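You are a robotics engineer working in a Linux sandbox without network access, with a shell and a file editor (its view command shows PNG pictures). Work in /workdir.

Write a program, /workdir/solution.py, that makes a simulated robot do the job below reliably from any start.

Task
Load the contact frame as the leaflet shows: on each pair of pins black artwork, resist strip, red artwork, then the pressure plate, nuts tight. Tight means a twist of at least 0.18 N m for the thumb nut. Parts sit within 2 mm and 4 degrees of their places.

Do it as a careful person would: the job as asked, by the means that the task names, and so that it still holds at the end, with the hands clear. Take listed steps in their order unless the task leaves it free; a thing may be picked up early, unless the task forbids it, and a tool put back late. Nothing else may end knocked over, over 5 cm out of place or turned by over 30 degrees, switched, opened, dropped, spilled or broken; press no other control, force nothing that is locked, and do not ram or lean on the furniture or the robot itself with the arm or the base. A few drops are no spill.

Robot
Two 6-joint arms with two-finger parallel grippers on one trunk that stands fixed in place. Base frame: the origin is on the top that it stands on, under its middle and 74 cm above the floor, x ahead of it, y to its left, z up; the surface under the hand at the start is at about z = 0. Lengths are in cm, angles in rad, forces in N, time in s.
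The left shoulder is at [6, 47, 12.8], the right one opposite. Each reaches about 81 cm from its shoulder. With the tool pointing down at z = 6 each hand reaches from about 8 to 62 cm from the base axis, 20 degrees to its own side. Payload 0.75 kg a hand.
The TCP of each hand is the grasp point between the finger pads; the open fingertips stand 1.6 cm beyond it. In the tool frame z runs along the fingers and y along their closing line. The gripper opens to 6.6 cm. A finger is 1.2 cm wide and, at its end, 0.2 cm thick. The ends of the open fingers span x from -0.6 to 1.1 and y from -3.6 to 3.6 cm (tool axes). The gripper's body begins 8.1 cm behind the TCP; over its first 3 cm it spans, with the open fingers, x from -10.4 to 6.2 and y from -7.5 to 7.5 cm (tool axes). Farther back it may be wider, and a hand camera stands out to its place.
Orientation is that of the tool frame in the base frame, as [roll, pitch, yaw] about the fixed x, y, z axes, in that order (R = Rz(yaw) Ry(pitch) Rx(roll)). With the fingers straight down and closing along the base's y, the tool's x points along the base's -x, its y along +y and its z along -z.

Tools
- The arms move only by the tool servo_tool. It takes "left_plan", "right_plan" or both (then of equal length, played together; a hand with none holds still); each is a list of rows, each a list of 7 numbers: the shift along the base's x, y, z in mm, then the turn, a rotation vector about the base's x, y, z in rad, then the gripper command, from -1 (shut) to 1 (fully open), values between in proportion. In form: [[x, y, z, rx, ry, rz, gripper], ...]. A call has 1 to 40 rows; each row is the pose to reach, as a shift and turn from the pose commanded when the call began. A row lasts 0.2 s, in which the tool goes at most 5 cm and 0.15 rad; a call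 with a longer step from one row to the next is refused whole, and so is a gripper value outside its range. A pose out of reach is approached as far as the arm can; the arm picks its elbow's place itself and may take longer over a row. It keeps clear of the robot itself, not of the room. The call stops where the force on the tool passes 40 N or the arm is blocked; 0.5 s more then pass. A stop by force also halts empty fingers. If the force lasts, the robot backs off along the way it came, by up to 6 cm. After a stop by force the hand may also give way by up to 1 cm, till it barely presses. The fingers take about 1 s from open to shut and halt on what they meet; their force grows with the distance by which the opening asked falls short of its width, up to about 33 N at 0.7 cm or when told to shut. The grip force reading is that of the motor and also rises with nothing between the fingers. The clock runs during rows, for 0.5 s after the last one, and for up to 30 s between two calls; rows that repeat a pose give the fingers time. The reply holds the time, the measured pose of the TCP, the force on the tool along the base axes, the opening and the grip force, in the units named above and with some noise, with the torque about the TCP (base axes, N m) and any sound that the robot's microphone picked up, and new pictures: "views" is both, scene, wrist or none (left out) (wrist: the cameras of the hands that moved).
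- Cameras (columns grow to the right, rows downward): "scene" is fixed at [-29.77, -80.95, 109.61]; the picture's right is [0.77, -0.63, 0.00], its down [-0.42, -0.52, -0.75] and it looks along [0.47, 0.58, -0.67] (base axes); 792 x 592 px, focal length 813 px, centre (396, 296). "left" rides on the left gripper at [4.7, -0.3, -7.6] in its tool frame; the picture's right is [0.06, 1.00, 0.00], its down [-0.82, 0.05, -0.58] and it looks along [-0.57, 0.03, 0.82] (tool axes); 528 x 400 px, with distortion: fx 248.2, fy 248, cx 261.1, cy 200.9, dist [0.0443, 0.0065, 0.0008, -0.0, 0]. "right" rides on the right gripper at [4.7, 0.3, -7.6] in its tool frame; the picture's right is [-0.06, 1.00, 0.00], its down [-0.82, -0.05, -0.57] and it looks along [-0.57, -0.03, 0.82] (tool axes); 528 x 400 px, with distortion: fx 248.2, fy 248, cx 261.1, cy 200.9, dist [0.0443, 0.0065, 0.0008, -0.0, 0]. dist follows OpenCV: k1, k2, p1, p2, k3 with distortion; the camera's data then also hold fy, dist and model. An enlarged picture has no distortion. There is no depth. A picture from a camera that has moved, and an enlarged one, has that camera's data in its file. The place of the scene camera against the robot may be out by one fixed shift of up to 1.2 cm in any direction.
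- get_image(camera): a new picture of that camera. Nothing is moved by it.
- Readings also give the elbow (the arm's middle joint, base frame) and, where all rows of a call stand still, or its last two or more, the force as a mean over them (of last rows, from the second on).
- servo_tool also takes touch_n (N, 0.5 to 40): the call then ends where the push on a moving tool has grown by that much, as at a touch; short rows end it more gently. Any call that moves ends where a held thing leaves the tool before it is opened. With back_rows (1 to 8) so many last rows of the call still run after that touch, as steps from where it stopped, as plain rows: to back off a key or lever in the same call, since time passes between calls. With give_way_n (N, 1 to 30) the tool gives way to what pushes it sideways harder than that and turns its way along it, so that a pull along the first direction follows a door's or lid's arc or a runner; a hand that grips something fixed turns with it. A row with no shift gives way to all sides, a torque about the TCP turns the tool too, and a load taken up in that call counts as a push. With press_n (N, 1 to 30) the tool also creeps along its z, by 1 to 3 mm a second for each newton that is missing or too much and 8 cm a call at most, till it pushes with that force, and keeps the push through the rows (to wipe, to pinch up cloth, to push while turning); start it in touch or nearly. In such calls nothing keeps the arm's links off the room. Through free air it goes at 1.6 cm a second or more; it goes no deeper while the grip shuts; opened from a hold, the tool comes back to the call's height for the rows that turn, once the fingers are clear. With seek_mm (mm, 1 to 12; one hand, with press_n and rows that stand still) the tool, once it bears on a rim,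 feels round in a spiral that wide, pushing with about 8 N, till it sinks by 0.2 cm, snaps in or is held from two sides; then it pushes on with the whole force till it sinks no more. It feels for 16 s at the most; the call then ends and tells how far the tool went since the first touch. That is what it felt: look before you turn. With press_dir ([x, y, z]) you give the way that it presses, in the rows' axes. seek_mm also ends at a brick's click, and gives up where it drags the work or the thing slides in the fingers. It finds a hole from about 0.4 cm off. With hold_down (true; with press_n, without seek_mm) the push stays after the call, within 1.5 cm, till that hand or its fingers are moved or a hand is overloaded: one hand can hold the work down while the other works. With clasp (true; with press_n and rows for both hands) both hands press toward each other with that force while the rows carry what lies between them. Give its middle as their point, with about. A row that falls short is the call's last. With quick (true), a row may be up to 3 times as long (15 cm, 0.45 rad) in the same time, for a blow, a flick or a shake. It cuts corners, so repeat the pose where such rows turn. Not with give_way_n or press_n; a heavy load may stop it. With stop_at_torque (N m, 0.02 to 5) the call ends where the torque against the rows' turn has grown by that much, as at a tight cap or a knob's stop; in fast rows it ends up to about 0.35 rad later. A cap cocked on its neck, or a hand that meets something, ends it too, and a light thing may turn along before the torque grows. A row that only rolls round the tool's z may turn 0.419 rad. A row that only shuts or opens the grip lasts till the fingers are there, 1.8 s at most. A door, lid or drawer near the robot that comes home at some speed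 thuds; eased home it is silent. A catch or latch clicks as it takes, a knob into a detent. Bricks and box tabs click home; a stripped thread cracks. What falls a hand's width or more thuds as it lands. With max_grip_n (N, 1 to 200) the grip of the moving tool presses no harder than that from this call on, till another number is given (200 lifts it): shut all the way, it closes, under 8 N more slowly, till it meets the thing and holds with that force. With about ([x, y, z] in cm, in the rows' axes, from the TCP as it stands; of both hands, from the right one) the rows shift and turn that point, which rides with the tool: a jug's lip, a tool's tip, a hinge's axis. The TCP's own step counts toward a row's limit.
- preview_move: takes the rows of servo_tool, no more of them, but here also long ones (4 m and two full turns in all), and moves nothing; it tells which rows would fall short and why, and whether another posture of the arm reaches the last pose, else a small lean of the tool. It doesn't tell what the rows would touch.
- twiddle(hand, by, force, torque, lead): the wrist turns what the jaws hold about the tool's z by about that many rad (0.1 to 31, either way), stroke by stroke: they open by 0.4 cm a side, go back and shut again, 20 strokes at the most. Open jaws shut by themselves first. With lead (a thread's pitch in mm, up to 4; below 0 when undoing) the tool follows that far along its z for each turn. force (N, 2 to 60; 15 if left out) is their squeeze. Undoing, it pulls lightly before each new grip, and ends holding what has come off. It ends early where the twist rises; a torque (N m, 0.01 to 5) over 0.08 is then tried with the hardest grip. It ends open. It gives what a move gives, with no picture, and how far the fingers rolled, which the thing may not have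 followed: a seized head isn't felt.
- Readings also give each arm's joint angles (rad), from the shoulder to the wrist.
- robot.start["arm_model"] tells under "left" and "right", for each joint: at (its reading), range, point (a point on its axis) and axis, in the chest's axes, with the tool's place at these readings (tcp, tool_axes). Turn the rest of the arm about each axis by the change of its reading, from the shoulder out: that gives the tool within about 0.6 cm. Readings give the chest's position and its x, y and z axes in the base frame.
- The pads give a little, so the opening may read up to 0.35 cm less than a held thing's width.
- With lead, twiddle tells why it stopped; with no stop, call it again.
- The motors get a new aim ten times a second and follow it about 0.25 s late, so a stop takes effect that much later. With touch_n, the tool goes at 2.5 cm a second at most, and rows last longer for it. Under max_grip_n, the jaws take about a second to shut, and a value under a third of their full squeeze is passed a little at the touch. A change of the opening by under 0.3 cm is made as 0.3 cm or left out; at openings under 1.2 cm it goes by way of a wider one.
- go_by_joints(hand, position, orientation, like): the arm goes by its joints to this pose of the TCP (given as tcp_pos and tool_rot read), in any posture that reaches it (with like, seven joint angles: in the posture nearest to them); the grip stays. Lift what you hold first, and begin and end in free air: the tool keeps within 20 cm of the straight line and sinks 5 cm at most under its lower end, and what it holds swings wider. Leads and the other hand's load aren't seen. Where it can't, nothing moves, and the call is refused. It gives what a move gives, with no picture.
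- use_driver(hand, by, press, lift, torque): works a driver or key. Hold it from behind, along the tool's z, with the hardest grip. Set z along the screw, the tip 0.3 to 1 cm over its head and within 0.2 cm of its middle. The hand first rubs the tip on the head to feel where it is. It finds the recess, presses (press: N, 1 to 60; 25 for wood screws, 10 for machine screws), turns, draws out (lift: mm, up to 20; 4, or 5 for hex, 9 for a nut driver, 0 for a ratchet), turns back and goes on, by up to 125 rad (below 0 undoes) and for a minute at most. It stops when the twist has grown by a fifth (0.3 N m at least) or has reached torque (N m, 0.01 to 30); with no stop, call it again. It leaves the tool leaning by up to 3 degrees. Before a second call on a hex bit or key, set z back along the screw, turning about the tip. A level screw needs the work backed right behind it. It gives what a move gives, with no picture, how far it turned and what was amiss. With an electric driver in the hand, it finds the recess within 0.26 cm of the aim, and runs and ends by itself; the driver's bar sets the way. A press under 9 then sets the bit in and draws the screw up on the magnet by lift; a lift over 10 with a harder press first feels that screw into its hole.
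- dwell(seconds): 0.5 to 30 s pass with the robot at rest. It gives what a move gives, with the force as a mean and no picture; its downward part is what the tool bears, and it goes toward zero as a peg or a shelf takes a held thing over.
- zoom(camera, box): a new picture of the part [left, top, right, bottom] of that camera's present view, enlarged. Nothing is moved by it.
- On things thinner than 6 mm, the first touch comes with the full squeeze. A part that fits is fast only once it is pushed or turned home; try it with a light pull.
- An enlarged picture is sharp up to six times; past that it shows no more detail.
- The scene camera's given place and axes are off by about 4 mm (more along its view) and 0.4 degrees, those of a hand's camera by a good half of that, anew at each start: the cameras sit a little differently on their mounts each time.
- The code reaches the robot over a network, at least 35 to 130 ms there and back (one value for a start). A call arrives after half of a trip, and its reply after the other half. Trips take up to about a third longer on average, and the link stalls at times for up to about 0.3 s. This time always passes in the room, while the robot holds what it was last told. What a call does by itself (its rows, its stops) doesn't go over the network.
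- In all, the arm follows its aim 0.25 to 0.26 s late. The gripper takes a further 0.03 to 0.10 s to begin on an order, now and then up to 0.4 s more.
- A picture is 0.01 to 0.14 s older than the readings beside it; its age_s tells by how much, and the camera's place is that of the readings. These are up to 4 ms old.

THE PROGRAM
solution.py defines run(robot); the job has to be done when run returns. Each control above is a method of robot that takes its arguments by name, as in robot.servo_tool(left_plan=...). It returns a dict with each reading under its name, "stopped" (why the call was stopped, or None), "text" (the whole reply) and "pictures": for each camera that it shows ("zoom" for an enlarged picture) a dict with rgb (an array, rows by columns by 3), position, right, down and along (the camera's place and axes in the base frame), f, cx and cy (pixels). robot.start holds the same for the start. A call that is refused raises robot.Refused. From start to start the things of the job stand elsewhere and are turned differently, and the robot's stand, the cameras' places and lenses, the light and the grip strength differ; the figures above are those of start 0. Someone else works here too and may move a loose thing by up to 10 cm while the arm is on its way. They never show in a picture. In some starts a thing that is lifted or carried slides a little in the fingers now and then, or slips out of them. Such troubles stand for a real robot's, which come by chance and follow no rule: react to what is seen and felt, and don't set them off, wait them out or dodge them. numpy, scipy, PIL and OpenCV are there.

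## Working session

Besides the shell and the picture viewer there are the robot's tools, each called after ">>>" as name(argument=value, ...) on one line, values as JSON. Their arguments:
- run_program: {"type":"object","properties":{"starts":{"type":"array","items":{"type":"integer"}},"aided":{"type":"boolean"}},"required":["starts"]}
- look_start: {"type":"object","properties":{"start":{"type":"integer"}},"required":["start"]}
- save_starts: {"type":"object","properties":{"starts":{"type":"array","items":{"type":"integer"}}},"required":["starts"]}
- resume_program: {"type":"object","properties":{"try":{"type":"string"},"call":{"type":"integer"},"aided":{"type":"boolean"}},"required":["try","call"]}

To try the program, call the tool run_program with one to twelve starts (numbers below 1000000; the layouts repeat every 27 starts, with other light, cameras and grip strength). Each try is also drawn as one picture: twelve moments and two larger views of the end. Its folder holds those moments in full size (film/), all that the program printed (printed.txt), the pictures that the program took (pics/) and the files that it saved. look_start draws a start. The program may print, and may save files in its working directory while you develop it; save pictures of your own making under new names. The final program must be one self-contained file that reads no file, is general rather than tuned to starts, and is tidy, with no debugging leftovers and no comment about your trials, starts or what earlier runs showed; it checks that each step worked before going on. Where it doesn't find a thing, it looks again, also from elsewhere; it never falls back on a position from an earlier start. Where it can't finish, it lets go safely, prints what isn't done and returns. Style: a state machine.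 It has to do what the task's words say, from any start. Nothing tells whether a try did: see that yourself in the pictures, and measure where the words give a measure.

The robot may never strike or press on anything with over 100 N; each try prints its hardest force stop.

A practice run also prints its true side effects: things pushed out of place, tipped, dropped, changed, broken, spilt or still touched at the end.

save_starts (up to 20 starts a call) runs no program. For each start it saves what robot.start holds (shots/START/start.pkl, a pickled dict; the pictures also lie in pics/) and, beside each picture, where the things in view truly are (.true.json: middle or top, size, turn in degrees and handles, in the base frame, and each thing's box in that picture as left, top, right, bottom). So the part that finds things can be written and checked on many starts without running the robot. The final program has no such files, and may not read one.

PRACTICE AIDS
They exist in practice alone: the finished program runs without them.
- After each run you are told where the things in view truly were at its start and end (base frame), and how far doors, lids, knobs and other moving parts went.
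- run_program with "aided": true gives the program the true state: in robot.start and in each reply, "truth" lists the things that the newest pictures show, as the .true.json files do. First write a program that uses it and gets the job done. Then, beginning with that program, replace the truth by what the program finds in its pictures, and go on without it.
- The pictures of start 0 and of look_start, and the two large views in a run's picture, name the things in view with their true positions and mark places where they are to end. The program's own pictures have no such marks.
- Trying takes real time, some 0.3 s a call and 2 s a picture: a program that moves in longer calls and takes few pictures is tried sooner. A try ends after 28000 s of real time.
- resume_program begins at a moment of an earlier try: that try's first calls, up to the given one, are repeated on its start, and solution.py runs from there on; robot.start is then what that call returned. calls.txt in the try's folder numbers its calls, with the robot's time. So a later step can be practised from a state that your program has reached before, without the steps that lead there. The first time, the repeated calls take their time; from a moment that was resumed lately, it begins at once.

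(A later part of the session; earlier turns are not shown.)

>>> run_program(starts=[203,224,233,243,244,247,250,252,255,258,261,263], aided=true)

```text
start 203: the program ran to its end; ended at 6794 s after 3121 calls; force stops 0; side effects: none; picture: runs/108_start203/film.png
truly, at the start (base frame, cm): register pin middle [19.3, 42.5, 2.1], turned 61.0 degrees; register pin middle [17.4, 39.0, 2.1], turned 61.0 degrees; register pin middle [15.5, 35.5, 2.1], turned 61.0 degrees; register pin middle [13.5, 32.0, 2.1], turned 61.0 degrees; bottom artwork middle [31.8, 40.9, 1.6], turned 3.0 degrees; resist strip middle [47.8, 41.8, 1.5], turned 3.0 degrees; top artwork middle [39.8, 41.4, 1.6], turned 3.0 degrees; bottom artwork middle [36.3, -3.6, 1.6], turned 3.0 degrees; resist strip middle [28.3, -4.1, 1.5], turned 3.0 degrees; top artwork middle [44.3, -3.2, 1.6], turned 3.0 degrees; pressure plate middle [46.3, 19.6, 1.7], turned -89.0 degrees; thumb nut middle [6.6, 10.9, 0.8], turned 31.0 degrees; thumb nut middle [25.4, -14.4, 0.8], turned 97.0 degrees; leaflet middle [59.9, -51.0, 13.3], turned -90.0 degrees; spacer sleeve middle [42.5, -33.0, 1.6], turned 90.0 degrees; spacer sleeve middle [36.5, -33.0, 1.6], turned 90.0 degrees
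truly, at the end (base frame, cm): 
PLACE: dropped at [34.  9. 10.]
PICK: the black artwork is not seen at [42.9  7.9  1.4]
PICK: the black artwork is not seen at [44.6  8.2 -0.7]
PICK: the black artwork is not seen at [43.6  9.   2. ]
PICK: the left hand is held off [28.1  4.3  1.5]
PICK: the black artwork at [29.4  4.5  0. ] cannot be reached
PICK: the black artwork at [30.4  4.7 -0.7] cannot be reached
PICK: the black artwork at [29.6  4.3 -0.1] cannot be reached
PICK: the black artwork at [30.4  4.7 -0.7] cannot be reached
PICK: the black artwork at [30.4  4.7 -0.7] cannot be reached
PICK: the black artwork at [29.2  4.5  0.1] cannot be reached
PICK: the black artwork is not seen at [ 34.9 -15.5   2.9]
FIND_PART: no black artwork is to be seen
FIND_PART: no black artwork is to be seen
FIND_PART: no black artwork is to be seen
FIND_PART: no black artwork is to be seen
FIND_PART: no black artwork is to be seen
FIND_PART: no black artwork is to be seen
FIND_PART: no black artwork is to be seen
FIND_PART: no black artwork is to be seen
FIND_PART: no black artwork is to be seen
FIND_PART: no black artwork is to be seen
Not done: a black artwork is not in its place; a resist strip is not in its place; a red artwork is not in its place; a pressure plate is not in its place; a thumb nut is not in its place.
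cpu 2044 [0.0, 0.0]

start 224: the program ran to its end; ended at 2573 s after 1588 calls; force stops 1, the hardest at 42 N; side effects: none; picture: runs/108_start224/film.png
truly, at the start (base frame, cm): register pin middle [18.6, 39.1, 2.1], turned 58.0 degrees; register pin middle [16.5, 35.7, 2.1], turned 58.0 degrees; register pin middle [14.4, 32.3, 2.1], turned 58.0 degrees; register pin middle [12.3, 28.9, 2.1], turned 58.0 degrees; bottom artwork middle [41.8, 41.5, 1.6], turned -1.0 degrees; resist strip middle [57.8, 41.3, 1.5], turned -1.0 degrees; top artwork middle [49.8, 41.4, 1.6], turned -1.0 degrees; bottom artwork middle [40.5, -4.5, 1.6], turned 0.0 degrees; resist strip middle [32.5, -4.5, 1.5], turned 0.0 degrees; top artwork middle [48.5, -4.5, 1.6], turned 0.0 degrees; pressure plate middle [48.1, 20.4, 1.7], turned -89.0 degrees; thumb nut middle [14.7, 11.4, 0.8], turned -53.0 degrees; thumb nut middle [40.5, -14.8, 0.8], turned -136.0 degrees; leaflet middle [59.9, -51.0, 13.3], turned -90.0 degrees; spacer sleeve middle [42.5, -33.0, 1.6], turned 90.0 degrees; spacer sleeve middle [36.5, -33.0, 1.6], turned 90.0 degrees
truly, at the end (base frame, cm): register pin middle [25.3, 13.9, 2.9], turned 35.0 degrees; register pin middle [36.5, 14.1, 2.9], turned 37.0 degrees; register pin middle [25.3, 23.9, 2.9], turned 61.0 degrees; register pin middle [36.5, 24.0, 2.9], turned 57.0 degrees; bottom artwork middle [30.9, 23.9, 2.5], turned 91.0 degrees; resist strip middle [30.9, 23.9, 2.8], turned -89.0 degrees; top artwork middle [30.9, 24.0, 3.0], turned 90.0 degrees; bottom artwork middle [31.0, 14.0, 2.6], turned -89.0 degrees; resist strip middle [31.0, 14.0, 2.8], turned 91.0 degrees; top artwork middle [30.9, 14.0, 3.0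], turned -89.0 degrees; pressure plate middle [30.9, 19.0, 4.9], turned 91.0 degrees; thumb nut middle [31.0, 9.0, 4.8], turned -80.0 degrees; thumb nut middle [30.8, 29.0, 4.8], turned -165.0 degrees; spacer sleeve middle [30.5, -33.0, 1.6], turned 90.0 degrees; spacer sleeve middle [36.5, -33.0, 1.6], turned 90.0 degrees; spacer sleeve middle [24.5, -33.0, 1.6], turned 90.0 degrees
PLACE: dropped at [32.  7. 10.]
PLACE: dropped at [35. 28. 10.]
SLIDE_OUT: the resist strip at [35.1 28.   2.5] cannot be reached
SLIDE_OUT: the resist strip at [35.1 28.1  2.5] cannot be reached
SLIDE_OUT: the resist strip at [35.  27.9  2.4] cannot be reached
PICK: the left hand stopped: stopped in row 1 (left hand): the force on the tool passed its limit at 42 N (the readings are from after the stop); the commanded pose is now the measured one
PLACE: dropped at [35. 29. 10.]
The contact frame is loaded and its nuts are tight.
cpu 499 [np.float64(0.35), np.float64(0.34)]

start 233: the program ran to its end; ended at 4452 s after 2127 calls; force stops 0; side effects: none; picture: runs/108_start233/film.png
truly, at the start (base frame, cm): register pin middle [24.2, 49.0, 2.1], turned 77.0 degrees; register pin middle [23.3, 45.1, 2.1], turned 77.0 degrees; register pin middle [22.4, 41.2, 2.1], turned 77.0 degrees; register pin middle [21.6, 37.3, 2.1], turned 77.0 degrees; bottom artwork middle [31.5, 44.2, 1.6], turned 2.0 degrees; resist strip middle [47.5, 44.7, 1.5], turned 2.0 degrees; top artwork middle [39.5, 44.4, 1.6], turned 2.0 degrees; bottom artwork middle [36.7, -4.7, 1.6], turned -8.0 degrees; resist strip middle [28.8, -3.5, 1.5], turned -8.0 degrees; top artwork middle [44.6, -5.8, 1.6], turned -8.0 degrees; pressure plate middle [45.2, 16.8, 1.7], turned -91.0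 degrees; thumb nut middle [19.2, -12.4, 0.8], turned 170.0 degrees; thumb nut middle [25.2, -15.5, 0.8], turned 158.0 degrees; leaflet middle [59.9, -51.0, 13.3], turned -90.0 degrees; spacer sleeve middle [42.5, -33.0, 1.6], turned 90.0 degrees; spacer sleeve middle [36.5, -33.0, 1.6], turned 90.0 degrees
truly, at the end (base frame, cm): register pin middle [25.4, 24.0, 2.9], turned 31.0 degrees; register pin middle [25.4, 14.0, 2.9], turned 11.0 degrees; register pin middle [36.6, 14.0, 2.9], turned 34.0 degrees; register pin middle [36.6, 24.0, 2.9], turned 73.0 degrees; bottom artwork middle [31.0, 14.1, 2.9], turned -90.0 degrees; resist strip middle [47.5, 44.7, 1.5], turned 2.0 degrees; top artwork middle [39.5, 44.4, 1.6], turned 2.0 degrees; bottom artwork middle [32.3, 11.7, 2.6], turned -98.0 degrees; resist strip middle [28.8, -3.5, 1.5], turned -8.0 degrees; top artwork middle [44.6, -5.8, 1.6], turned -8.0 degrees; pressure plate middle [45.2, 16.8, 1.7], turned -91.0 degrees; thumb nut middle [19.2, -12.4, 0.8], turned 170.0 degrees; thumb nut middle [25.2, -15.5, 0.8], turned 158.0 degrees; artwork rest middle [39.5, 44.4, 0.7], turned -88.0 degrees; register pin holder middle [23.1, 43.1, 0.7], turned -103.0 degrees; thick washer middle [30.5, -22.0, 1.8], turned 90.0 degrees
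PLACE: dropped at [30. 12. 11.]
CHECK: the black artwork is not in its place
PICK: the black artwork at [31.4 11.2  1.9] cannot be reached
PICK: the black artwork is not seen at [38.  51.6  1.4]
PICK: the black artwork is not seen at [38.6 51.6  1.4]
PICK: the black artwork is not seen at [38.6 51.6  1.4]
FIND_PART: no black artwork is to be seen
FIND_PART: no black artwork is to be seen
FIND_PART: no black artwork is to be seen
FIND_PART: no black artwork is to be seen
FIND_PART: no black artwork is to be seen
PICK: the black artwork is not seen at [25.2 42.9  3.8]
PICK: the black artwork is not seen at [35.  -6.8  1.6]
FIND_PART: no black artwork is to be seen
Not done: a black artwork is not in its place; a resist strip is not in its place; a red artwork is not in its place; a pressure plate is not in its place; a thumb nut is not in its place.
cpu 1329 [0.0, 0.0]

start 243: the program ran to its end; ended at 5608 s after 2662 calls; force stops 0; side effects: none; picture: runs/108_start243/film.png
truly, at the start (base frame, cm): register pin middle [19.0, 43.6, 2.1], turned 84.0 degrees; register pin middle [18.6, 39.7, 2.1], turned 84.0 degrees; register pin middle [18.1, 35.7, 2.1], turned 84.0 degrees; register pin middle [17.7, 31.7, 2.1], turned 84.0 degrees; bottom artwork middle [32.4, 40.2, 1.6], turned 8.0 degrees; resist strip middle [48.2, 42.5, 1.5], turned 8.0 degrees; top artwork middle [40.3, 41.4, 1.6], turned 8.0 degrees; bottom artwork middle [38.1, -6.3, 1.6], turned -22.0 degrees; resist strip middle [30.7, -3.3, 1.5], turned -22.0 degrees; top artwork middle [45.5, -9.3, 1.6], turned -22.0 degrees; pressure plate middle [47.8, 19.4, 1.7], turned -87.0 degrees; thumb nut middle [16.1, -6.4, 0.8], turned -75.0 degrees; thumb nut middle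 [17.9, 14.1, 0.8], turned 142.0 degrees; leaflet middle [59.9, -51.0, 13.3], turned -90.0 degrees; spacer sleeve middle [42.5, -33.0, 1.6], turned 90.0 degrees; spacer sleeve middle [36.5, -33.0, 1.6], turned 90.0 degrees
truly, at the end (base frame, cm): register pin middle [25.5, 14.0, 2.9], turned 34.0 degrees; register pin middle [36.6, 14.0, 2.9], turned 56.0 degrees; register pin middle [25.4, 24.0, 2.9], turned 79.0 degrees; register pin middle [36.6, 24.0, 2.9], turned 145.0 degrees; bottom artwork middle [31.1, 14.0, 2.9], turned 90.0 degrees; resist strip middle [48.2, 42.5, 1.5], turned 8.0 degrees; top artwork middle [40.3, 41.4, 1.6], turned 8.0 degrees; bottom artwork middle [31.0, 14.1, 2.6], turned -90.0 degrees; resist strip middle [30.8, -4.6, 1.5], turned -13.0 degrees; top artwork middle [45.5, -9.8, 1.6], turned -17.0 degrees; pressure plate middle [47.8, 19.4, 1.7], turned -87.0 degrees; thumb nut middle [16.1, -6.4, 0.8], turned -75.0 degrees; thumb nut middle [17.9, 14.1, 0.8], turned 142.0 degrees; artwork rest middle [40.3, 41.4, 0.7], turned -82.0 degrees; spacer sleeve middle [30.5, -33.0, 1.6], turned 90.0 degrees; spacer sleeve middle [36.5, -33.0, 1.6], turned 90.0 degrees
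PLACE: dropped at [32.  7. 10.]
PICK: the black artwork is not seen between the fingers
CHECK: the black artwork is not in its place
CHECK: the black artwork is not in its place
CHECK: the black artwork is not in its place
CHECK: the black artwork is not in its place
CHECK: the black artwork is not in its place
PICK: the black artwork is not seen at [ 29.  -13.3   4.9]
PICK: the black artwork is not seen at [39.4 51.2  1.4]
FIND_PART: no black artwork is to be seen
FIND_PART: no black artwork is to be seen
FIND_PART: no black artwork is to be seen
FIND_PART: no black artwork is to be seen
FIND_PART: no black artwork is to be seen
FIND_PART: no black artwork is to be seen
FIND_PART: no black artwork is to be seen
PICK: the black artwork is not seen at [ 29.6 -11.6   5.6]
FIND_PART: no black artwork is to be seen
FIND_PART: no black artwork is to be seen
Not done: a black artwork is not in its place; a resist strip is not in its place; a red artwork is not in its place; a pressure plate is not in its place; a thumb nut is not in its place.
cpu 1571 [0.0, 0.0]

start 244: the program ran to its end; ended at 1139 s after 933 calls; force stops 0; side effects: none; picture: runs/108_start244/film.png
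truly, at the start (base frame, cm): register pin middle [23.0, 50.1, 2.1], turned 76.0 degrees; register pin middle [22.0, 46.2, 2.1], turned 76.0 degrees; register pin middle [21.1, 42.3, 2.1], turned 76.0 degrees; register pin middle [20.1, 38.4, 2.1], turned 76.0 degrees; bottom artwork middle [32.6, 41.4, 1.6], turned 0.0 degrees; resist strip middle [48.6, 41.5, 1.5], turned 0.0 degrees; top artwork middle [40.6, 41.4, 1.6], turned 0.0 degrees; bottom artwork middle [38.1, -4.8, 1.6], turned -8.0 degrees; resist strip middle [30.2, -3.6, 1.5], turned -8.0 degrees; top artwork middle [46.0, -6.0, 1.6], turned -8.0 degrees; pressure plate middle [46.1, 19.2, 1.7], turned -90.0 degrees; thumb nut middle [34.1, -15.4, 0.8], turned -124.0 degrees; thumb nut middle [16.7, -3.8, 0.8], turned 78.0 degrees; leaflet middle [59.9, -51.0, 13.3], turned -90.0 degrees; spacer sleeve middle [42.5, -33.0, 1.6], turned 90.0 degrees; spacer sleeve middle [36.5, -33.0, 1.6], turned 90.0 degrees
truly, at the end (base frame, cm): register pin middle [36.6, 24.0, 2.9], turned 11.0 degrees; register pin middle [36.6, 14.0, 2.9], turned 34.0 degrees; register pin middle [25.4, 14.0, 2.9], turned 34.0 degrees; register pin middle [25.4, 24.0, 2.9], turned 56.0 degrees; bottom artwork middle [31.0, 23.9, 2.5], turned -90.0 degrees; resist strip middle [30.9, 24.0, 2.8], turned -90.0 degrees; top artwork middle [31.0, 24.0, 3.0], turned 90.0 degrees; bottom artwork middle [31.0, 13.9, 2.6], turned -90.0 degrees; resist strip middle [31.1, 13.9, 2.8], turned -90.0 degrees; top artwork middle [31.0, 13.9, 3.0], turned -90.0 degrees; pressure plate middle [30.9, 19.0, 4.9], turned 90.0 degrees; thumb nut middle [31.0, 29.0, 4.8], turned 159.0 degrees; thumb nut middle [31.0, 9.0, 4.8], turned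 44.0 degrees; register pin holder middle [21.5, 44.0, 0.7], turned -102.0 degrees; artwork rest middle [40.6, 41.4, 0.7], turned -90.0 degrees; spacer sleeve middle [30.5, -33.0, 1.6], turned 90.0 degrees
PLACE: dropped at [31. 14. 10.]
PICK: the pressure plate is not seen at [46.5 18.7  0. ]
The contact frame is loaded and its nuts are tight.
cpu 60 [np.float64(0.33), np.float64(0.28)]

start 247: the program ran to its end; ended at 3256 s after 2060 calls; force stops 1, the hardest at 57 N; side effects: none; picture: runs/108_start247/film.png
truly, at the start (base frame, cm): register pin middle [20.2, 48.8, 2.1], turned 103.0 degrees; register pin middle [21.1, 44.9, 2.1], turned 103.0 degrees; register pin middle [21.9, 41.0, 2.1], turned 103.0 degrees; register pin middle [22.8, 37.1, 2.1], turned 103.0 degrees; bottom artwork middle [35.9, 40.6, 1.6], turned 10.0 degrees; resist strip middle [51.7, 43.4, 1.5], turned 10.0 degrees; top artwork middle [43.8, 42.0, 1.6], turned 10.0 degrees; bottom artwork middle [41.1, -4.9, 1.6], turned 2.0 degrees; resist strip middle [33.1, -5.2, 1.5], turned 2.0 degrees; top artwork middle [49.1, -4.5, 1.6], turned 2.0 degrees; pressure plate middle [47.5, 18.6, 1.7], turned -86.0 degrees; thumb nut middle [17.3, 12.4, 0.8], turned 166.0 degrees; thumb nut middle [26.2, -16.1, 0.8], turned 107.0 degrees; leaflet middle [59.9, -51.0, 13.3], turned -90.0 degrees; spacer sleeve middle [42.5, -33.0, 1.6], turned 90.0 degrees; spacer sleeve middle [36.5, -33.0, 1.6], turned 90.0 degrees
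truly, at the end (base frame, cm): register pin middle [25.4, 14.0, 2.9], turned 34.0 degrees; register pin middle [36.6, 14.0, 2.9], turned 56.0 degrees; register pin middle [25.3, 24.0, 2.9], turned 79.0 degrees; register pin middle [36.5, 24.0, 2.9], turned 147.0 degrees; bottom artwork middle [30.9, 24.0, 2.5], turned -90.0 degrees; resist strip middle [30.9, 24.0, 2.8], turned 90.0 degrees; top artwork middle [30.9, 24.0, 3.0], turned 90.0 degrees; bottom artwork middle [31.0, 14.1, 2.6], turned -90.0 degrees; resist strip middle [31.0, 14.0, 2.8], turned -90.0 degrees; top artwork middle [31.0, 14.0, 3.0], turned -90.0 degrees; pressure plate middle [31.0, 19.1, 4.9], turned 90.0 degrees; thumb nut middle [31.0, 9.0, 4.8], turned -153.0 degrees; thumb nut middle [30.9, 29.0, 4.8], turned -106.0 degrees; register pin holder middle [21.4, 42.9, 0.7], turned -78.0 degrees; spacer sleeve middle [30.5, -33.0, 1.6], turned 90.0 degrees; artwork rest middle [44.4, 42.0, 0.7], turned -80.0 degrees
PLACE: dropped at [36.  4. 10.]
PLACE: the left hand stopped: stopped in row 3 (left hand): the held thing left the tool; the commanded pose is now the measured one
PLACE: dropped at [49. 40. 10.]
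PICK: the left hand is held off [48.5 41.3  2.4]
PICK: the left hand is held off [48.5 39.1  2.4]
PICK: the left hand is held off [48.8 43.   2.4]
PICK: the left hand stopped: stopped in row 1 (left hand): the force on the tool passed its limit at 57 N (the readings are from after the stop); the commanded pose is now the measured one
PICK: the left hand is held off [49.1 41.3  2.4]
PLACE: dropped at [47. -4.  9.]
PICK: the red artwork is not seen at [43.3 41.3  1.4]
PICK: the left hand is held off [43.8 39.4  2.4]
PICK: the left hand is held off [44.9 37.8  2.4]
PLACE: dropped at [31. 24. 11.]
CHECK: the red artwork is not in its place
The contact frame is loaded and its nuts are tight.
cpu 638 [np.float64(0.29), np.float64(0.3)]

start 250: the program ran to its end; ended at 1171 s after 979 calls; force stops 0; side effects: none; picture: runs/108_start250/film.png
truly, at the start (base frame, cm): register pin middle [23.6, 50.7, 2.1], turned 87.0 degrees; register pin middle [23.4, 46.7, 2.1], turned 87.0 degrees; register pin middle [23.2, 42.7, 2.1], turned 87.0 degrees; register pin middle [23.0, 38.7, 2.1], turned 87.0 degrees; bottom artwork middle [32.6, 40.2, 1.6], turned 8.0 degrees; resist strip middle [48.4, 42.5, 1.5], turned 8.0 degrees; top artwork middle [40.5, 41.4, 1.6], turned 8.0 degrees; bottom artwork middle [35.6, -8.5, 1.6], turned 4.0 degrees; resist strip middle [27.6, -9.0, 1.5], turned 4.0 degrees; top artwork middle [43.6, -8.0, 1.6], turned 4.0 degrees; pressure plate middle [11.9, 24.1, 1.7], turned 81.0 degrees; thumb nut middle [46.3, 22.3, 0.8], turned -134.0 degrees; thumb nut middle [20.1, 0.4, 0.8], turned -176.0 degrees; leaflet middle [59.9, -51.0, 13.3], turned -90.0 degrees; spacer sleeve middle [42.5, -33.0, 1.6], turned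 90.0 degrees; spacer sleeve middle [36.5, -33.0, 1.6], turned 90.0 degrees
truly, at the end (base frame, cm): register pin middle [36.6, 14.0, 2.9], turned 34.0 degrees; register pin middle [25.4, 14.0, 2.9], turned 34.0 degrees; register pin middle [25.4, 24.0, 2.9], turned 40.0 degrees; register pin middle [36.6, 24.0, 2.9], turned 79.0 degrees; bottom artwork middle [31.0, 24.0, 2.5], turned -90.0 degrees; resist strip middle [31.1, 24.0, 2.8], turned 90.0 degrees; top artwork middle [31.1, 23.9, 3.0], turned 90.0 degrees; resist strip middle [31.1, 14.1, 2.8], turned -90.0 degrees; top artwork middle [31.1, 14.0, 3.0], turned -90.0 degrees; pressure plate middle [31.0, 19.0, 4.9], turned 90.0 degrees; thumb nut middle [31.0, 29.0, 4.8], turned 138.0 degrees; thumb nut middle [31.0, 9.0, 4.8], turned -164.0 degrees; register pin holder middle [23.3, 44.7, 0.7], turned -93.0 degrees; artwork rest middle [40.5, 41.4, 0.7], turned -82.0 degrees; spacer sleeve middle [30.5, -33.0, 1.6], turned 90.0 degrees; spacer sleeve middle [36.5, -33.0, 1.6], turned 90.0 degrees
PLACE: dropped at [32. 10. 11.]
PLACE: dropped at [25. 19. 10.]
PICK: the pressure plate is not seen at [22.8 20.2  2.6]
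The contact frame is loaded and its nuts are tight.
cpu 80 [np.float64(0.4), np.float64(0.33)]

start 252: the program ran to its end; ended at 1530 s after 1111 calls; force stops 0; side effects: none; picture: runs/108_start252/film.png
truly, at the start (base frame, cm): register pin middle [25.0, 50.9, 2.1], turned 77.0 degrees; register pin middle [24.1, 47.0, 2.1], turned 77.0 degrees; register pin middle [23.2, 43.1, 2.1], turned 77.0 degrees; register pin middle [22.3, 39.2, 2.1], turned 77.0 degrees; bottom artwork middle [34.3, 44.6, 1.6], turned 5.0 degrees; resist strip middle [50.3, 45.9, 1.5], turned 5.0 degrees; top artwork middle [42.3, 45.2, 1.6], turned 5.0 degrees; bottom artwork middle [45.5, -7.5, 1.6], turned -10.0 degrees; resist strip middle [37.7, -6.1, 1.5], turned -10.0 degrees; top artwork middle [53.4, -8.9, 1.6], turned -10.0 degrees; pressure plate middle [47.8, 19.6, 1.7], turned -90.0 degrees; thumb nut middle [13.8, 15.2, 0.8], turned 44.0 degrees; thumb nut middle [24.5, -0.1, 0.8], turned -151.0 degrees; leaflet middle [59.9, -51.0, 13.3], turned -90.0 degrees; spacer sleeve middle [42.5, -33.0, 1.6], turned 90.0 degrees; spacer sleeve middle [36.5, -33.0, 1.6], turned 90.0 degrees
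truly, at the end (base frame, cm): register pin middle [36.6, 24.0, 2.9], turned 31.0 degrees; register pin middle [36.6, 14.0, 2.9], turned 34.0 degrees; register pin middle [25.4, 14.0, 2.9], turned 34.0 degrees; register pin middle [25.4, 24.0, 2.9], turned 56.0 degrees; bottom artwork middle [31.0, 24.0, 2.5], turned 90.0 degrees; resist strip middle [30.9, 24.0, 2.8], turned 90.0 degrees; top artwork middle [31.0, 24.0, 3.0], turned 90.0 degrees; bottom artwork middle [31.0, 14.0, 2.6], turned -90.0 degrees; resist strip middle [31.0, 14.0, 2.8], turned 90.0 degrees; top artwork middle [31.1, 14.0, 3.0], turned 90.0 degrees; pressure plate middle [30.9, 19.0, 4.9], turned 90.0 degrees; thumb nut middle [31.0, 29.0, 4.8], turned -40.0 degrees; thumb nut middle [31.0, 9.0, 4.8], turned -116.0 degrees; register pin holder middle [23.7, 44.9, 0.7], turned -102.0 degrees; artwork rest middle [42.3, 46.4, 0.7], turned -85.0 degrees; spacer sleeve middle [30.5, -33.0, 1.6], turned 90.0 degrees
PLACE: dropped at [32. 13. 11.]
CHECK: the black artwork is not in its place
PLACE: dropped at [35. 39. 10.]
PLACE: dropped at [48. 40. 10.]
PICK: the left hand stopped: stopped in row 1 (left hand): the held thing left the tool; the commanded pose is now the measured one
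PLACE: dropped at [38. -4. 10.]
PICK: the red artwork is not seen at [43.6 44.4  1.4]
The contact frame is loaded and its nuts are tight.
cpu 86 [np.float64(0.39), np.float64(0.32)]

start 255: the program ran to its end; ended at 1120 s after 984 calls; force stops 0; side effects: none; picture: runs/108_start255/film.png
truly, at the start (base frame, cm): register pin middle [20.6, 48.9, 2.1], turned 80.0 degrees; register pin middle [19.9, 44.9, 2.1], turned 80.0 degrees; register pin middle [19.2, 41.0, 2.1], turned 80.0 degrees; register pin middle [18.5, 37.0, 2.1], turned 80.0 degrees; bottom artwork middle [32.3, 42.4, 1.6], turned 3.0 degrees; resist strip middle [48.3, 43.2, 1.5], turned 3.0 degrees; top artwork middle [40.3, 42.8, 1.6], turned 3.0 degrees; bottom artwork middle [40.3, -2.3, 1.6], turned 3.0 degrees; resist strip middle [32.3, -2.8, 1.5], turned 3.0 degrees; top artwork middle [48.3, -1.8, 1.6], turned 3.0 degrees; pressure plate middle [48.3, 21.4, 1.7], turned -89.0 degrees; thumb nut middle [18.5, -15.0, 0.8], turned -88.0 degrees; thumb nut middle [26.2, -14.1, 0.8], turned -47.0 degrees; artwork rest middle [40.3, -2.3, 0.7], turned -87.0 degrees; contact frame base middle [31.0, 19.0, 2.7], turned -90.0 degrees; thick washer middle [30.5, -22.0, 1.8], turned 90.0 degrees
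truly, at the end (base frame, cm): register pin middle [36.6, 14.1, 2.9], turned 56.0 degrees; register pin middle [36.6, 24.0, 2.9], turned 79.0 degrees; resist strip middle [31.0, 24.0, 2.8], turned 90.0 degrees; top artwork middle [31.0, 24.1, 3.1], turned -90.0 degrees; resist strip middle [31.1, 14.1, 3.2], turned -90.0 degrees; top artwork middle [31.3, 11.5, 2.9], turned -90.0 degrees; pressure plate middle [31.0, 19.1, 5.5], turned 90.0 degrees; thumb nut middle [18.5, -15.0, 0.8], turned -88.0 degrees; thumb nut middle [23.1, 3.3, 0.8], turned -105.0 degrees; artwork rest middle [40.3, 42.8, 0.7], turned -87.0 degrees; spacer sleeve middle [30.5, -33.0, 1.6], turned 90.0 degrees; spacer sleeve middle [36.5, -33.0, 1.6], turned 90.0 degrees; register pin holder middle [19.5, 43.1, 0.7], turned -100.0 degrees; spacer sleeve middle [24.5, -33.0, 1.6], turned 90.0 degrees; spacer sleeve middle [42.5, -33.0, 1.6], turned 90.0 degrees; bellows cup middle [30.5, -27.5, 2.0], turned -90.0 degrees
PLACE: dropped at [33. 36. 10.]
PLACE: the left hand stopped: stopped in row 10 (left hand): the held thing left the tool; the commanded pose is now the measured one
PLACE: dropped at [41. 20.  9.]
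CHECK: the thumb nut is not in its place
PLACE: the contact frame is not seen at [31.3 19.5  0. ]
PLACE: the contact frame is not seen at [31.4 19.4  0. ]
PLACE: the contact frame is not seen at [31.4 19.3  0. ]
PLACE: the contact frame is not seen at [31.4 19.3  0. ]
CHECK: the thumb nut is not in its place
PLACE: the contact frame is not seen at [31.3 19.5  0. ]
CHECK: the thumb nut is not in its place
PLACE: the contact frame is not seen at [31.3 19.4  0. ]
CHECK: the thumb nut is not in its place
PLACE: the contact frame is not seen at [31.3 19.5  0. ]
Not done: a thumb nut is not in its place.
cpu 98 [0.0, 0.0]

start 258: the program ran to its end; ended at 1634 s after 1197 calls; force stops 1, the hardest at 40 N; side effects: none; picture: runs/108_start258/film.png
truly, at the start (base frame, cm): register pin middle [19.9, 49.7, 2.1], turned 107.0 degrees; register pin middle [21.1, 45.9, 2.1], turned 107.0 degrees; register pin middle [22.2, 42.0, 2.1], turned 107.0 degrees; register pin middle [23.4, 38.2, 2.1], turned 107.0 degrees; bottom artwork middle [33.5, 41.9, 1.6], turned 0.0 degrees; resist strip middle [49.5, 41.9, 1.5], turned 0.0 degrees; top artwork middle [41.5, 41.9, 1.6], turned 0.0 degrees; bottom artwork middle [32.9, -4.3, 1.6], turned -14.0 degrees; resist strip middle [25.1, -2.4, 1.5], turned -14.0 degrees; top artwork middle [40.7, -6.2, 1.6], turned -14.0 degrees; pressure plate middle [46.6, 16.0, 1.7], turned -89.0 degrees; thumb nut middle [13.3, 33.2, 0.8], turned 27.0 degrees; thumb nut middle [22.1, -15.1, 0.8], turned -92.0 degrees; leaflet middle [59.9, -51.0, 13.3], turned -90.0 degrees; spacer sleeve middle [42.5, -33.0, 1.6], turned 90.0 degrees; spacer sleeve middle [36.5, -33.0, 1.6], turned 90.0 degrees
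truly, at the end (base frame, cm): register pin middle [25.4, 14.0, 2.9], turned 34.0 degrees; register pin middle [36.6, 14.0, 2.9], turned 56.0 degrees; register pin middle [25.4, 24.0, 2.9], turned 79.0 degrees; register pin middle [36.6, 24.0, 2.9], turned 146.0 degrees; bottom artwork middle [31.0, 24.0, 2.5], turned 90.0 degrees; resist strip middle [31.0, 24.0, 2.8], turned 90.0 degrees; top artwork middle [31.0, 24.0, 3.0], turned 90.0 degrees; bottom artwork middle [31.0, 13.9, 2.6], turned 90.0 degrees; resist strip middle [31.0, 13.9, 2.8], turned 90.0 degrees; top artwork middle [31.0, 13.9, 3.0], turned -90.0 degrees; pressure plate middle [31.0, 19.0, 4.9], turned 90.0 degrees; thumb nut middle [31.0, 29.0, 4.8], turned -48.0 degrees; thumb nut middle [31.0, 9.0, 4.8], turned -171.0 degrees; artwork rest middle [40.6, 42.5, 0.7], turned -91.0 degrees; spacer sleeve middle [30.5, -33.0, 1.6], turned 90.0 degrees; spacer sleeve middle [36.5, -33.0, 1.6], turned 90.0 degrees
PLACE: dropped at [30.  1. 10.]
PLACE: dropped at [31. 34. 10.]
PLACE: dropped at [33. 27. 10.]
SLIDE_OUT: the left hand stopped: stopped in row 5 (left hand): the force on the tool passed its limit at 40 N (the readings are from after the stop); the commanded pose is now the measured one
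PICK: the pressure plate is not seen at [44.5 14.3  0. ]
PLACE: dropped at [38. 17. 10.]
The contact frame is loaded and its nuts are tight.
cpu 197 [np.float64(0.37), np.float64(0.3)]

start 261: the program ran to its end; ended at 3120 s after 1612 calls; force stops 0; side effects: none; picture: runs/108_start261/film.png
truly, at the start (base frame, cm): register pin middle [15.9, 38.4, 2.1], turned 98.0 degrees; register pin middle [16.5, 34.4, 2.1], turned 98.0 degrees; register pin middle [17.0, 30.5, 2.1], turned 98.0 degrees; register pin middle [17.6, 26.5, 2.1], turned 98.0 degrees; bottom artwork middle [32.5, 45.4, 1.6], turned -11.0 degrees; resist strip middle [48.2, 42.4, 1.5], turned -11.0 degrees; top artwork middle [40.3, 43.9, 1.6], turned -11.0 degrees; bottom artwork middle [34.4, -3.1, 1.6], turned -3.0 degrees; resist strip middle [26.5, -2.6, 1.5], turned -3.0 degrees; top artwork middle [42.4, -3.5, 1.6], turned -3.0 degrees; pressure plate middle [45.9, 19.4, 1.7], turned -86.0 degrees; thumb nut middle [10.2, 11.0, 0.8], turned -78.0 degrees; thumb nut middle [16.2, 8.3, 0.8], turned -15.0 degrees; leaflet middle [59.9, -51.0, 13.3], turned -90.0 degrees; spacer sleeve middle [42.5, -33.0, 1.6], turned 90.0 degrees; spacer sleeve middle [36.5, -33.0, 1.6], turned 90.0 degrees
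truly, at the end (base frame, cm): register pin middle [25.4, 14.0, 2.9], turned 79.0 degrees; register pin middle [36.6, 14.0, 2.9], turned 124.0 degrees; register pin middle [25.4, 24.0, 2.9], turned 132.0 degrees; register pin middle [36.6, 24.0, 2.9], turned 130.0 degrees; bottom artwork middle [31.0, 24.0, 2.6], turned -90.0 degrees; resist strip middle [48.2, 42.4, 1.5], turned -11.0 degrees; top artwork middle [40.3, 43.9, 1.6], turned -11.0 degrees; bottom artwork middle [31.1, 14.0, 2.6], turned -90.0 degrees; resist strip middle [29.4, 12.2, 2.8], turned 108.0 degrees; top artwork middle [42.4, -3.5, 1.6], turned -3.0 degrees; pressure plate middle [45.9, 19.4, 1.7], turned -86.0 degrees; thumb nut middle [10.2, 11.0, 0.8], turned -78.0 degrees; thumb nut middle [16.2, 8.3, 0.8], turned -15.0 degrees; artwork rest middle [40.3, 43.9, 0.7], turned -101.0 degrees; spacer sleeve middle [30.5, -33.0, 1.6], turned 90.0 degrees; spacer sleeve middle [36.5, -33.0, 1.6], turned 90.0 degrees
PLACE: dropped at [30. 11. 10.]
PICK: the left hand is held off [28.1 12.6  3.7]
SLIDE_OUT: the resist strip at [29.3 13.   2.8] cannot be reached
SLIDE_OUT: the resist strip at [29.3 13.1  2.4] cannot be reached
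SLIDE_OUT: the resist strip at [28.4 12.7  1.4] cannot be reached
PICK: the resist strip at [28.4 12.7  1.4] cannot be reached
PICK: the left hand is held off [32.3 13.6  3.4]
PICK: the fingers closed to 5.68 cm on the resist strip
PICK: the resist strip at [28.7 12.7  1.4] cannot be reached
PICK: the resist strip at [28.7 13.1  1.4] cannot be reached
PICK: the resist strip at [28.8 12.7  1.4] cannot be reached
Not done: a resist strip is not in its place; a red artwork is not in its place; a pressure plate is not in its place; a thumb nut is not in its place.
cpu 856 [0.0, 0.0]

start 263: the program ran to its end; ended at 1533 s after 1209 calls; force stops 0; side effects: gripper leaflet was pushed out of place; picture: runs/108_start263/film.png
truly, at the start (base frame, cm): register pin middle [25.8, 48.1, 2.1], turned 90.0 degrees; register pin middle [25.8, 44.1, 2.1], turned 90.0 degrees; register pin middle [25.8, 40.1, 2.1], turned 90.0 degrees; register pin middle [25.8, 36.1, 2.1], turned 90.0 degrees; bottom artwork middle [33.0, 46.0, 1.6], turned -3.0 degrees; resist strip middle [49.0, 45.2, 1.5], turned -3.0 degrees; top artwork middle [41.0, 45.6, 1.6], turned -3.0 degrees; bottom artwork middle [39.9, -3.7, 1.6], turned 5.0 degrees; resist strip middle [31.9, -4.3, 1.5], turned 5.0 degrees; top artwork middle [47.9, -3.0, 1.6], turned 5.0 degrees; pressure plate middle [47.5, 21.5, 1.7], turned -90.0 degrees; thumb nut middle [50.3, -13.7, 0.8], turned -163.0 degrees; thumb nut middle [8.2, 9.1, 0.8], turned -83.0 degrees; artwork rest middle [39.9, -3.7, 0.7], turned -85.0 degrees; contact frame base middle [31.0, 19.0, 2.7], turned -90.0 degrees; register pin holder middle [25.8, 42.1, 0.7], turned -90.0 degrees
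truly, at the end (base frame, cm): register pin middle [25.4, 14.0, 2.9], turned 34.0 degrees; register pin middle [36.6, 14.0, 2.9], turned 34.0 degrees; register pin middle [25.4, 24.0, 2.9], turned 56.0 degrees; register pin middle [36.6, 24.0, 2.9], turned 79.0 degrees; bottom artwork middle [30.9, 24.0, 2.5], turned 90.0 degrees; resist strip middle [31.0, 23.9, 2.8], turned 90.0 degrees; top artwork middle [30.9, 23.9, 3.0], turned -90.0 degrees; bottom artwork middle [31.0, 14.1, 2.6], turned -90.0 degrees; resist strip middle [31.0, 14.0, 2.8], turned -90.0 degrees; top artwork middle [30.9, 14.1, 3.0], turned -90.0 degrees; pressure plate middle [31.0, 19.1, 4.9], turned 90.0 degrees; thumb nut middle [31.0, 29.0, 4.8], turned 134.0 degrees; thumb nut middle [31.0, 9.0, 4.8], turned -147.0 degrees; register pin holder middle [25.7, 42.1, 0.7], turned -89.0 degrees; artwork rest middle [41.0, 45.6, 0.7], turned -93.0 degrees; spacer sleeve middle [30.5, -33.0, 1.6], turned 90.0 degrees
PLACE: dropped at [33. 43. 10.]
PLACE: dropped at [32. 23. 11.]
CHECK: the resist strip is not in its place
PLACE: dropped at [43. 19.  9.]
PLACE: the contact frame is not seen at [31.2 17.1  0. ]
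The contact frame is loaded and its nuts are tight.
cpu 132 [np.float64(0.31), np.float64(0.41)]
```

```bash
cd /workdir && grep -v preview runs/108_start263/log.txt | grep -E "right|TROUBLE|CALIBRATED|^\[[0-9]+\] [A-Z]" | awk '/thumb nut/{f=1} f' | cut -c1-190 | head -60; grep -v preview runs/108_start263/log.txt | grep -E "right" | head -20 | cut -c1-190; ls runs/108_start263/film
```

```text
[678] FIND_PART t=778 left ('thumb nut', (0, -10.0, 4.0)) 
[678] PICK t=778 left ('thumb nut', (0, -10.0, 4.0)) thumb nut(8.3,7.3,0.00|-0)
[695] PLACE t=791 left ('thumb nut', (0, -10.0, 4.0)) 
[714] CHECK t=807 left ('thumb nut', (0, -10.0, 4.0)) 
[717] FIND_PART t=808 left ('thumb nut', (0, 10.0, 4.0)) 
[717] PICK t=808 left ('thumb nut', (0, 10.0, 4.0)) thumb nut(50.4,-15.5,0.00|-0)
[719]    first_allowed right n55 k0 cost1.3 tips[ 50.7 -20.   21.4] head-90 lean28
[724]    first_allowed right n54 k0 cost2.0 tips[ 47.6 -13.9   7. ] head150 lean40
[731]    first_allowed right n53 k0 cost3.1 tips[ 47.6 -17.1   7. ] head-150 lean40
[738]    first_allowed right n52 k0 cost3.6 tips[ 49.7 -14.1   7.8] head-60 lean-8
[744]    first_allowed right n51 k0 cost2.4 tips[ 51.2 -16.9   7.8] head120 lean-8
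[750]    first_allowed right n50 k0 cost2.1 tips[ 48.8 -18.3   7. ] head-120 lean40
[756]    first_allowed right n49 k0 cost2.1 tips[ 52.  -18.3   7. ] head-60 lean40
[762] CALIBRATED right 7 gauge [ 0.13 -1.75] -0.1 base [ 0.26 -2.31  0.04] [ 0.42  0.23 -0.24] joints [-0.37 -0.18  0.33  2.8  -0.47 -1.09] mount [ 0.3   0.02 -0.08]
[763]    first_allowed right n77 k0 cost0.1 tips[ 50.3 -15.6   0.5] head45 lean0
[780] LAY_DOWN t=900 right ('thumb nut', (0, 10.0, 4.0)) 
[781]    first_allowed right n22 k0 cost0.5 tips[ 51.4 -14.8   0.9] head165 lean3
[782]    first_allowed right n22 k0 cost0.2 tips[ 49.  -15.    0.9] head60 lean3
[783]    first_allowed right n14 k0 cost1.0 tips[ 51.4 -12.7   0.9] head-165 lean3
[784]    first_allowed right n22 k0 cost0.5 tips[ 49.4 -12.8   0.9] head165 lean3
[785]    first_allowed right n22 k0 cost0.0 tips[ 46.9 -14.9   0.9] head45 lean3
[786]    first_allowed right n22 k0 cost0.0 tips[ 44.9 -14.9   0.9] head45 lean3
[787]    first_allowed right n23 k0 cost0.0 tips[ 42.9 -14.9   0.9] head45 lean3
[788]    first_allowed right n23 k0 cost0.0 tips[ 40.9 -14.9   0.9] head45 lean3
[789]    first_allowed right n22 k0 cost0.0 tips[ 38.9 -14.9   0.9] head45 lean3
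[799] FIND_PART t=936 right ('thumb nut', (0, 10.0, 4.0)) 
[799] PICK t=936 right ('thumb nut', (0, 10.0, 4.0)) thumb nut(39.1,-14.8,0.00|0)
[819] PLACE t=957 left ('thumb nut', (0, 10.0, 4.0)) 
[829] RECOVER t=967 left ('thumb nut', (0, 10.0, 4.0)) 
[829] TROUBLE the contact frame is not seen at [31.2 17.1  0. ]
[830] FIND_FRAME t=968 left ('thumb nut', (0, 10.0, 4.0)) 
[835] PLACE t=974 left ('thumb nut', (0, 10.0, 4.0)) 
[853] CHECK t=994 left ('thumb nut', (0, 10.0, 4.0)) 
[856] SCREW t=996 left  
[931] SCREW t=1183 left  
[1037] REPLY stopped in row 15 (left hand): the torque grew by the amount asked; the commanded pose is now the measured one []
[1081] SCREW t=1430 left  
[1142] SCREW t=1476 left  
[1189] INSPECT t=1513 left  
[1208] LEAVE t=1530 left  
[719]    first_allowed right n55 k0 cost1.3 tips[ 50.7 -20.   21.4] head-90 lean28
[724]    first_allowed right n54 k0 cost2.0 tips[ 47.6 -13.9   7. ] head150 lean40
[731]    first_allowed right n53 k0 cost3.1 tips[ 47.6 -17.1   7. ] head-150 lean40
[738]    first_allowed right n52 k0 cost3.6 tips[ 49.7 -14.1   7.8] head-60 lean-8
[744]    first_allowed right n51 k0 cost2.4 tips[ 51.2 -16.9   7.8] head120 lean-8
[750]    first_allowed right n50 k0 cost2.1 tips[ 48.8 -18.3   7. ] head-120 lean40
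[756]    first_allowed right n49 k0 cost2.1 tips[ 52.  -18.3   7. ] head-60 lean40
[762] CALIBRATED right 7 gauge [ 0.13 -1.75] -0.1 base [ 0.26 -2.31  0.04] [ 0.42  0.23 -0.24] joints [-0.37 -0.18  0.33  2.8  -0.47 -1.09] mount [ 0.3   0.02 -0.08]
[763]    first_allowed right n77 k0 cost0.1 tips[ 50.3 -15.6   0.5] head45 lean0
[780] LAY_DOWN t=900 right ('thumb nut', (0, 10.0, 4.0)) 
[781]    first_allowed right n22 k0 cost0.5 tips[ 51.4 -14.8   0.9] head165 lean3
[782]    first_allowed right n22 k0 cost0.2 tips[ 49.  -15.    0.9] head60 lean3
[783]    first_allowed right n14 k0 cost1.0 tips[ 51.4 -12.7   0.9] head-165 lean3
[784]    first_allowed right n22 k0 cost0.5 tips[ 49.4 -12.8   0.9] head165 lean3
[785]    first_allowed right n22 k0 cost0.0 tips[ 46.9 -14.9   0.9] head45 lean3
[786]    first_allowed right n22 k0 cost0.0 tips[ 44.9 -14.9   0.9] head45 lean3
[787]    first_allowed right n23 k0 cost0.0 tips[ 42.9 -14.9   0.9] head45 lean3
[788]    first_allowed right n23 k0 cost0.0 tips[ 40.9 -14.9   0.9] head45 lean3
[789]    first_allowed right n22 k0 cost0.0 tips[ 38.9 -14.9   0.9] head45 lean3
[799] FIND_PART t=936 right ('thumb nut', (0, 10.0, 4.0)) 
00_0s.png
01_55s.png
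02_98s.png
03_170s.png
04_245s.png
05_378s.png
06_521s.png
07_720s.png
08_889s.png
09_1094s.png
10_1291s.png
11_1533s.png
```

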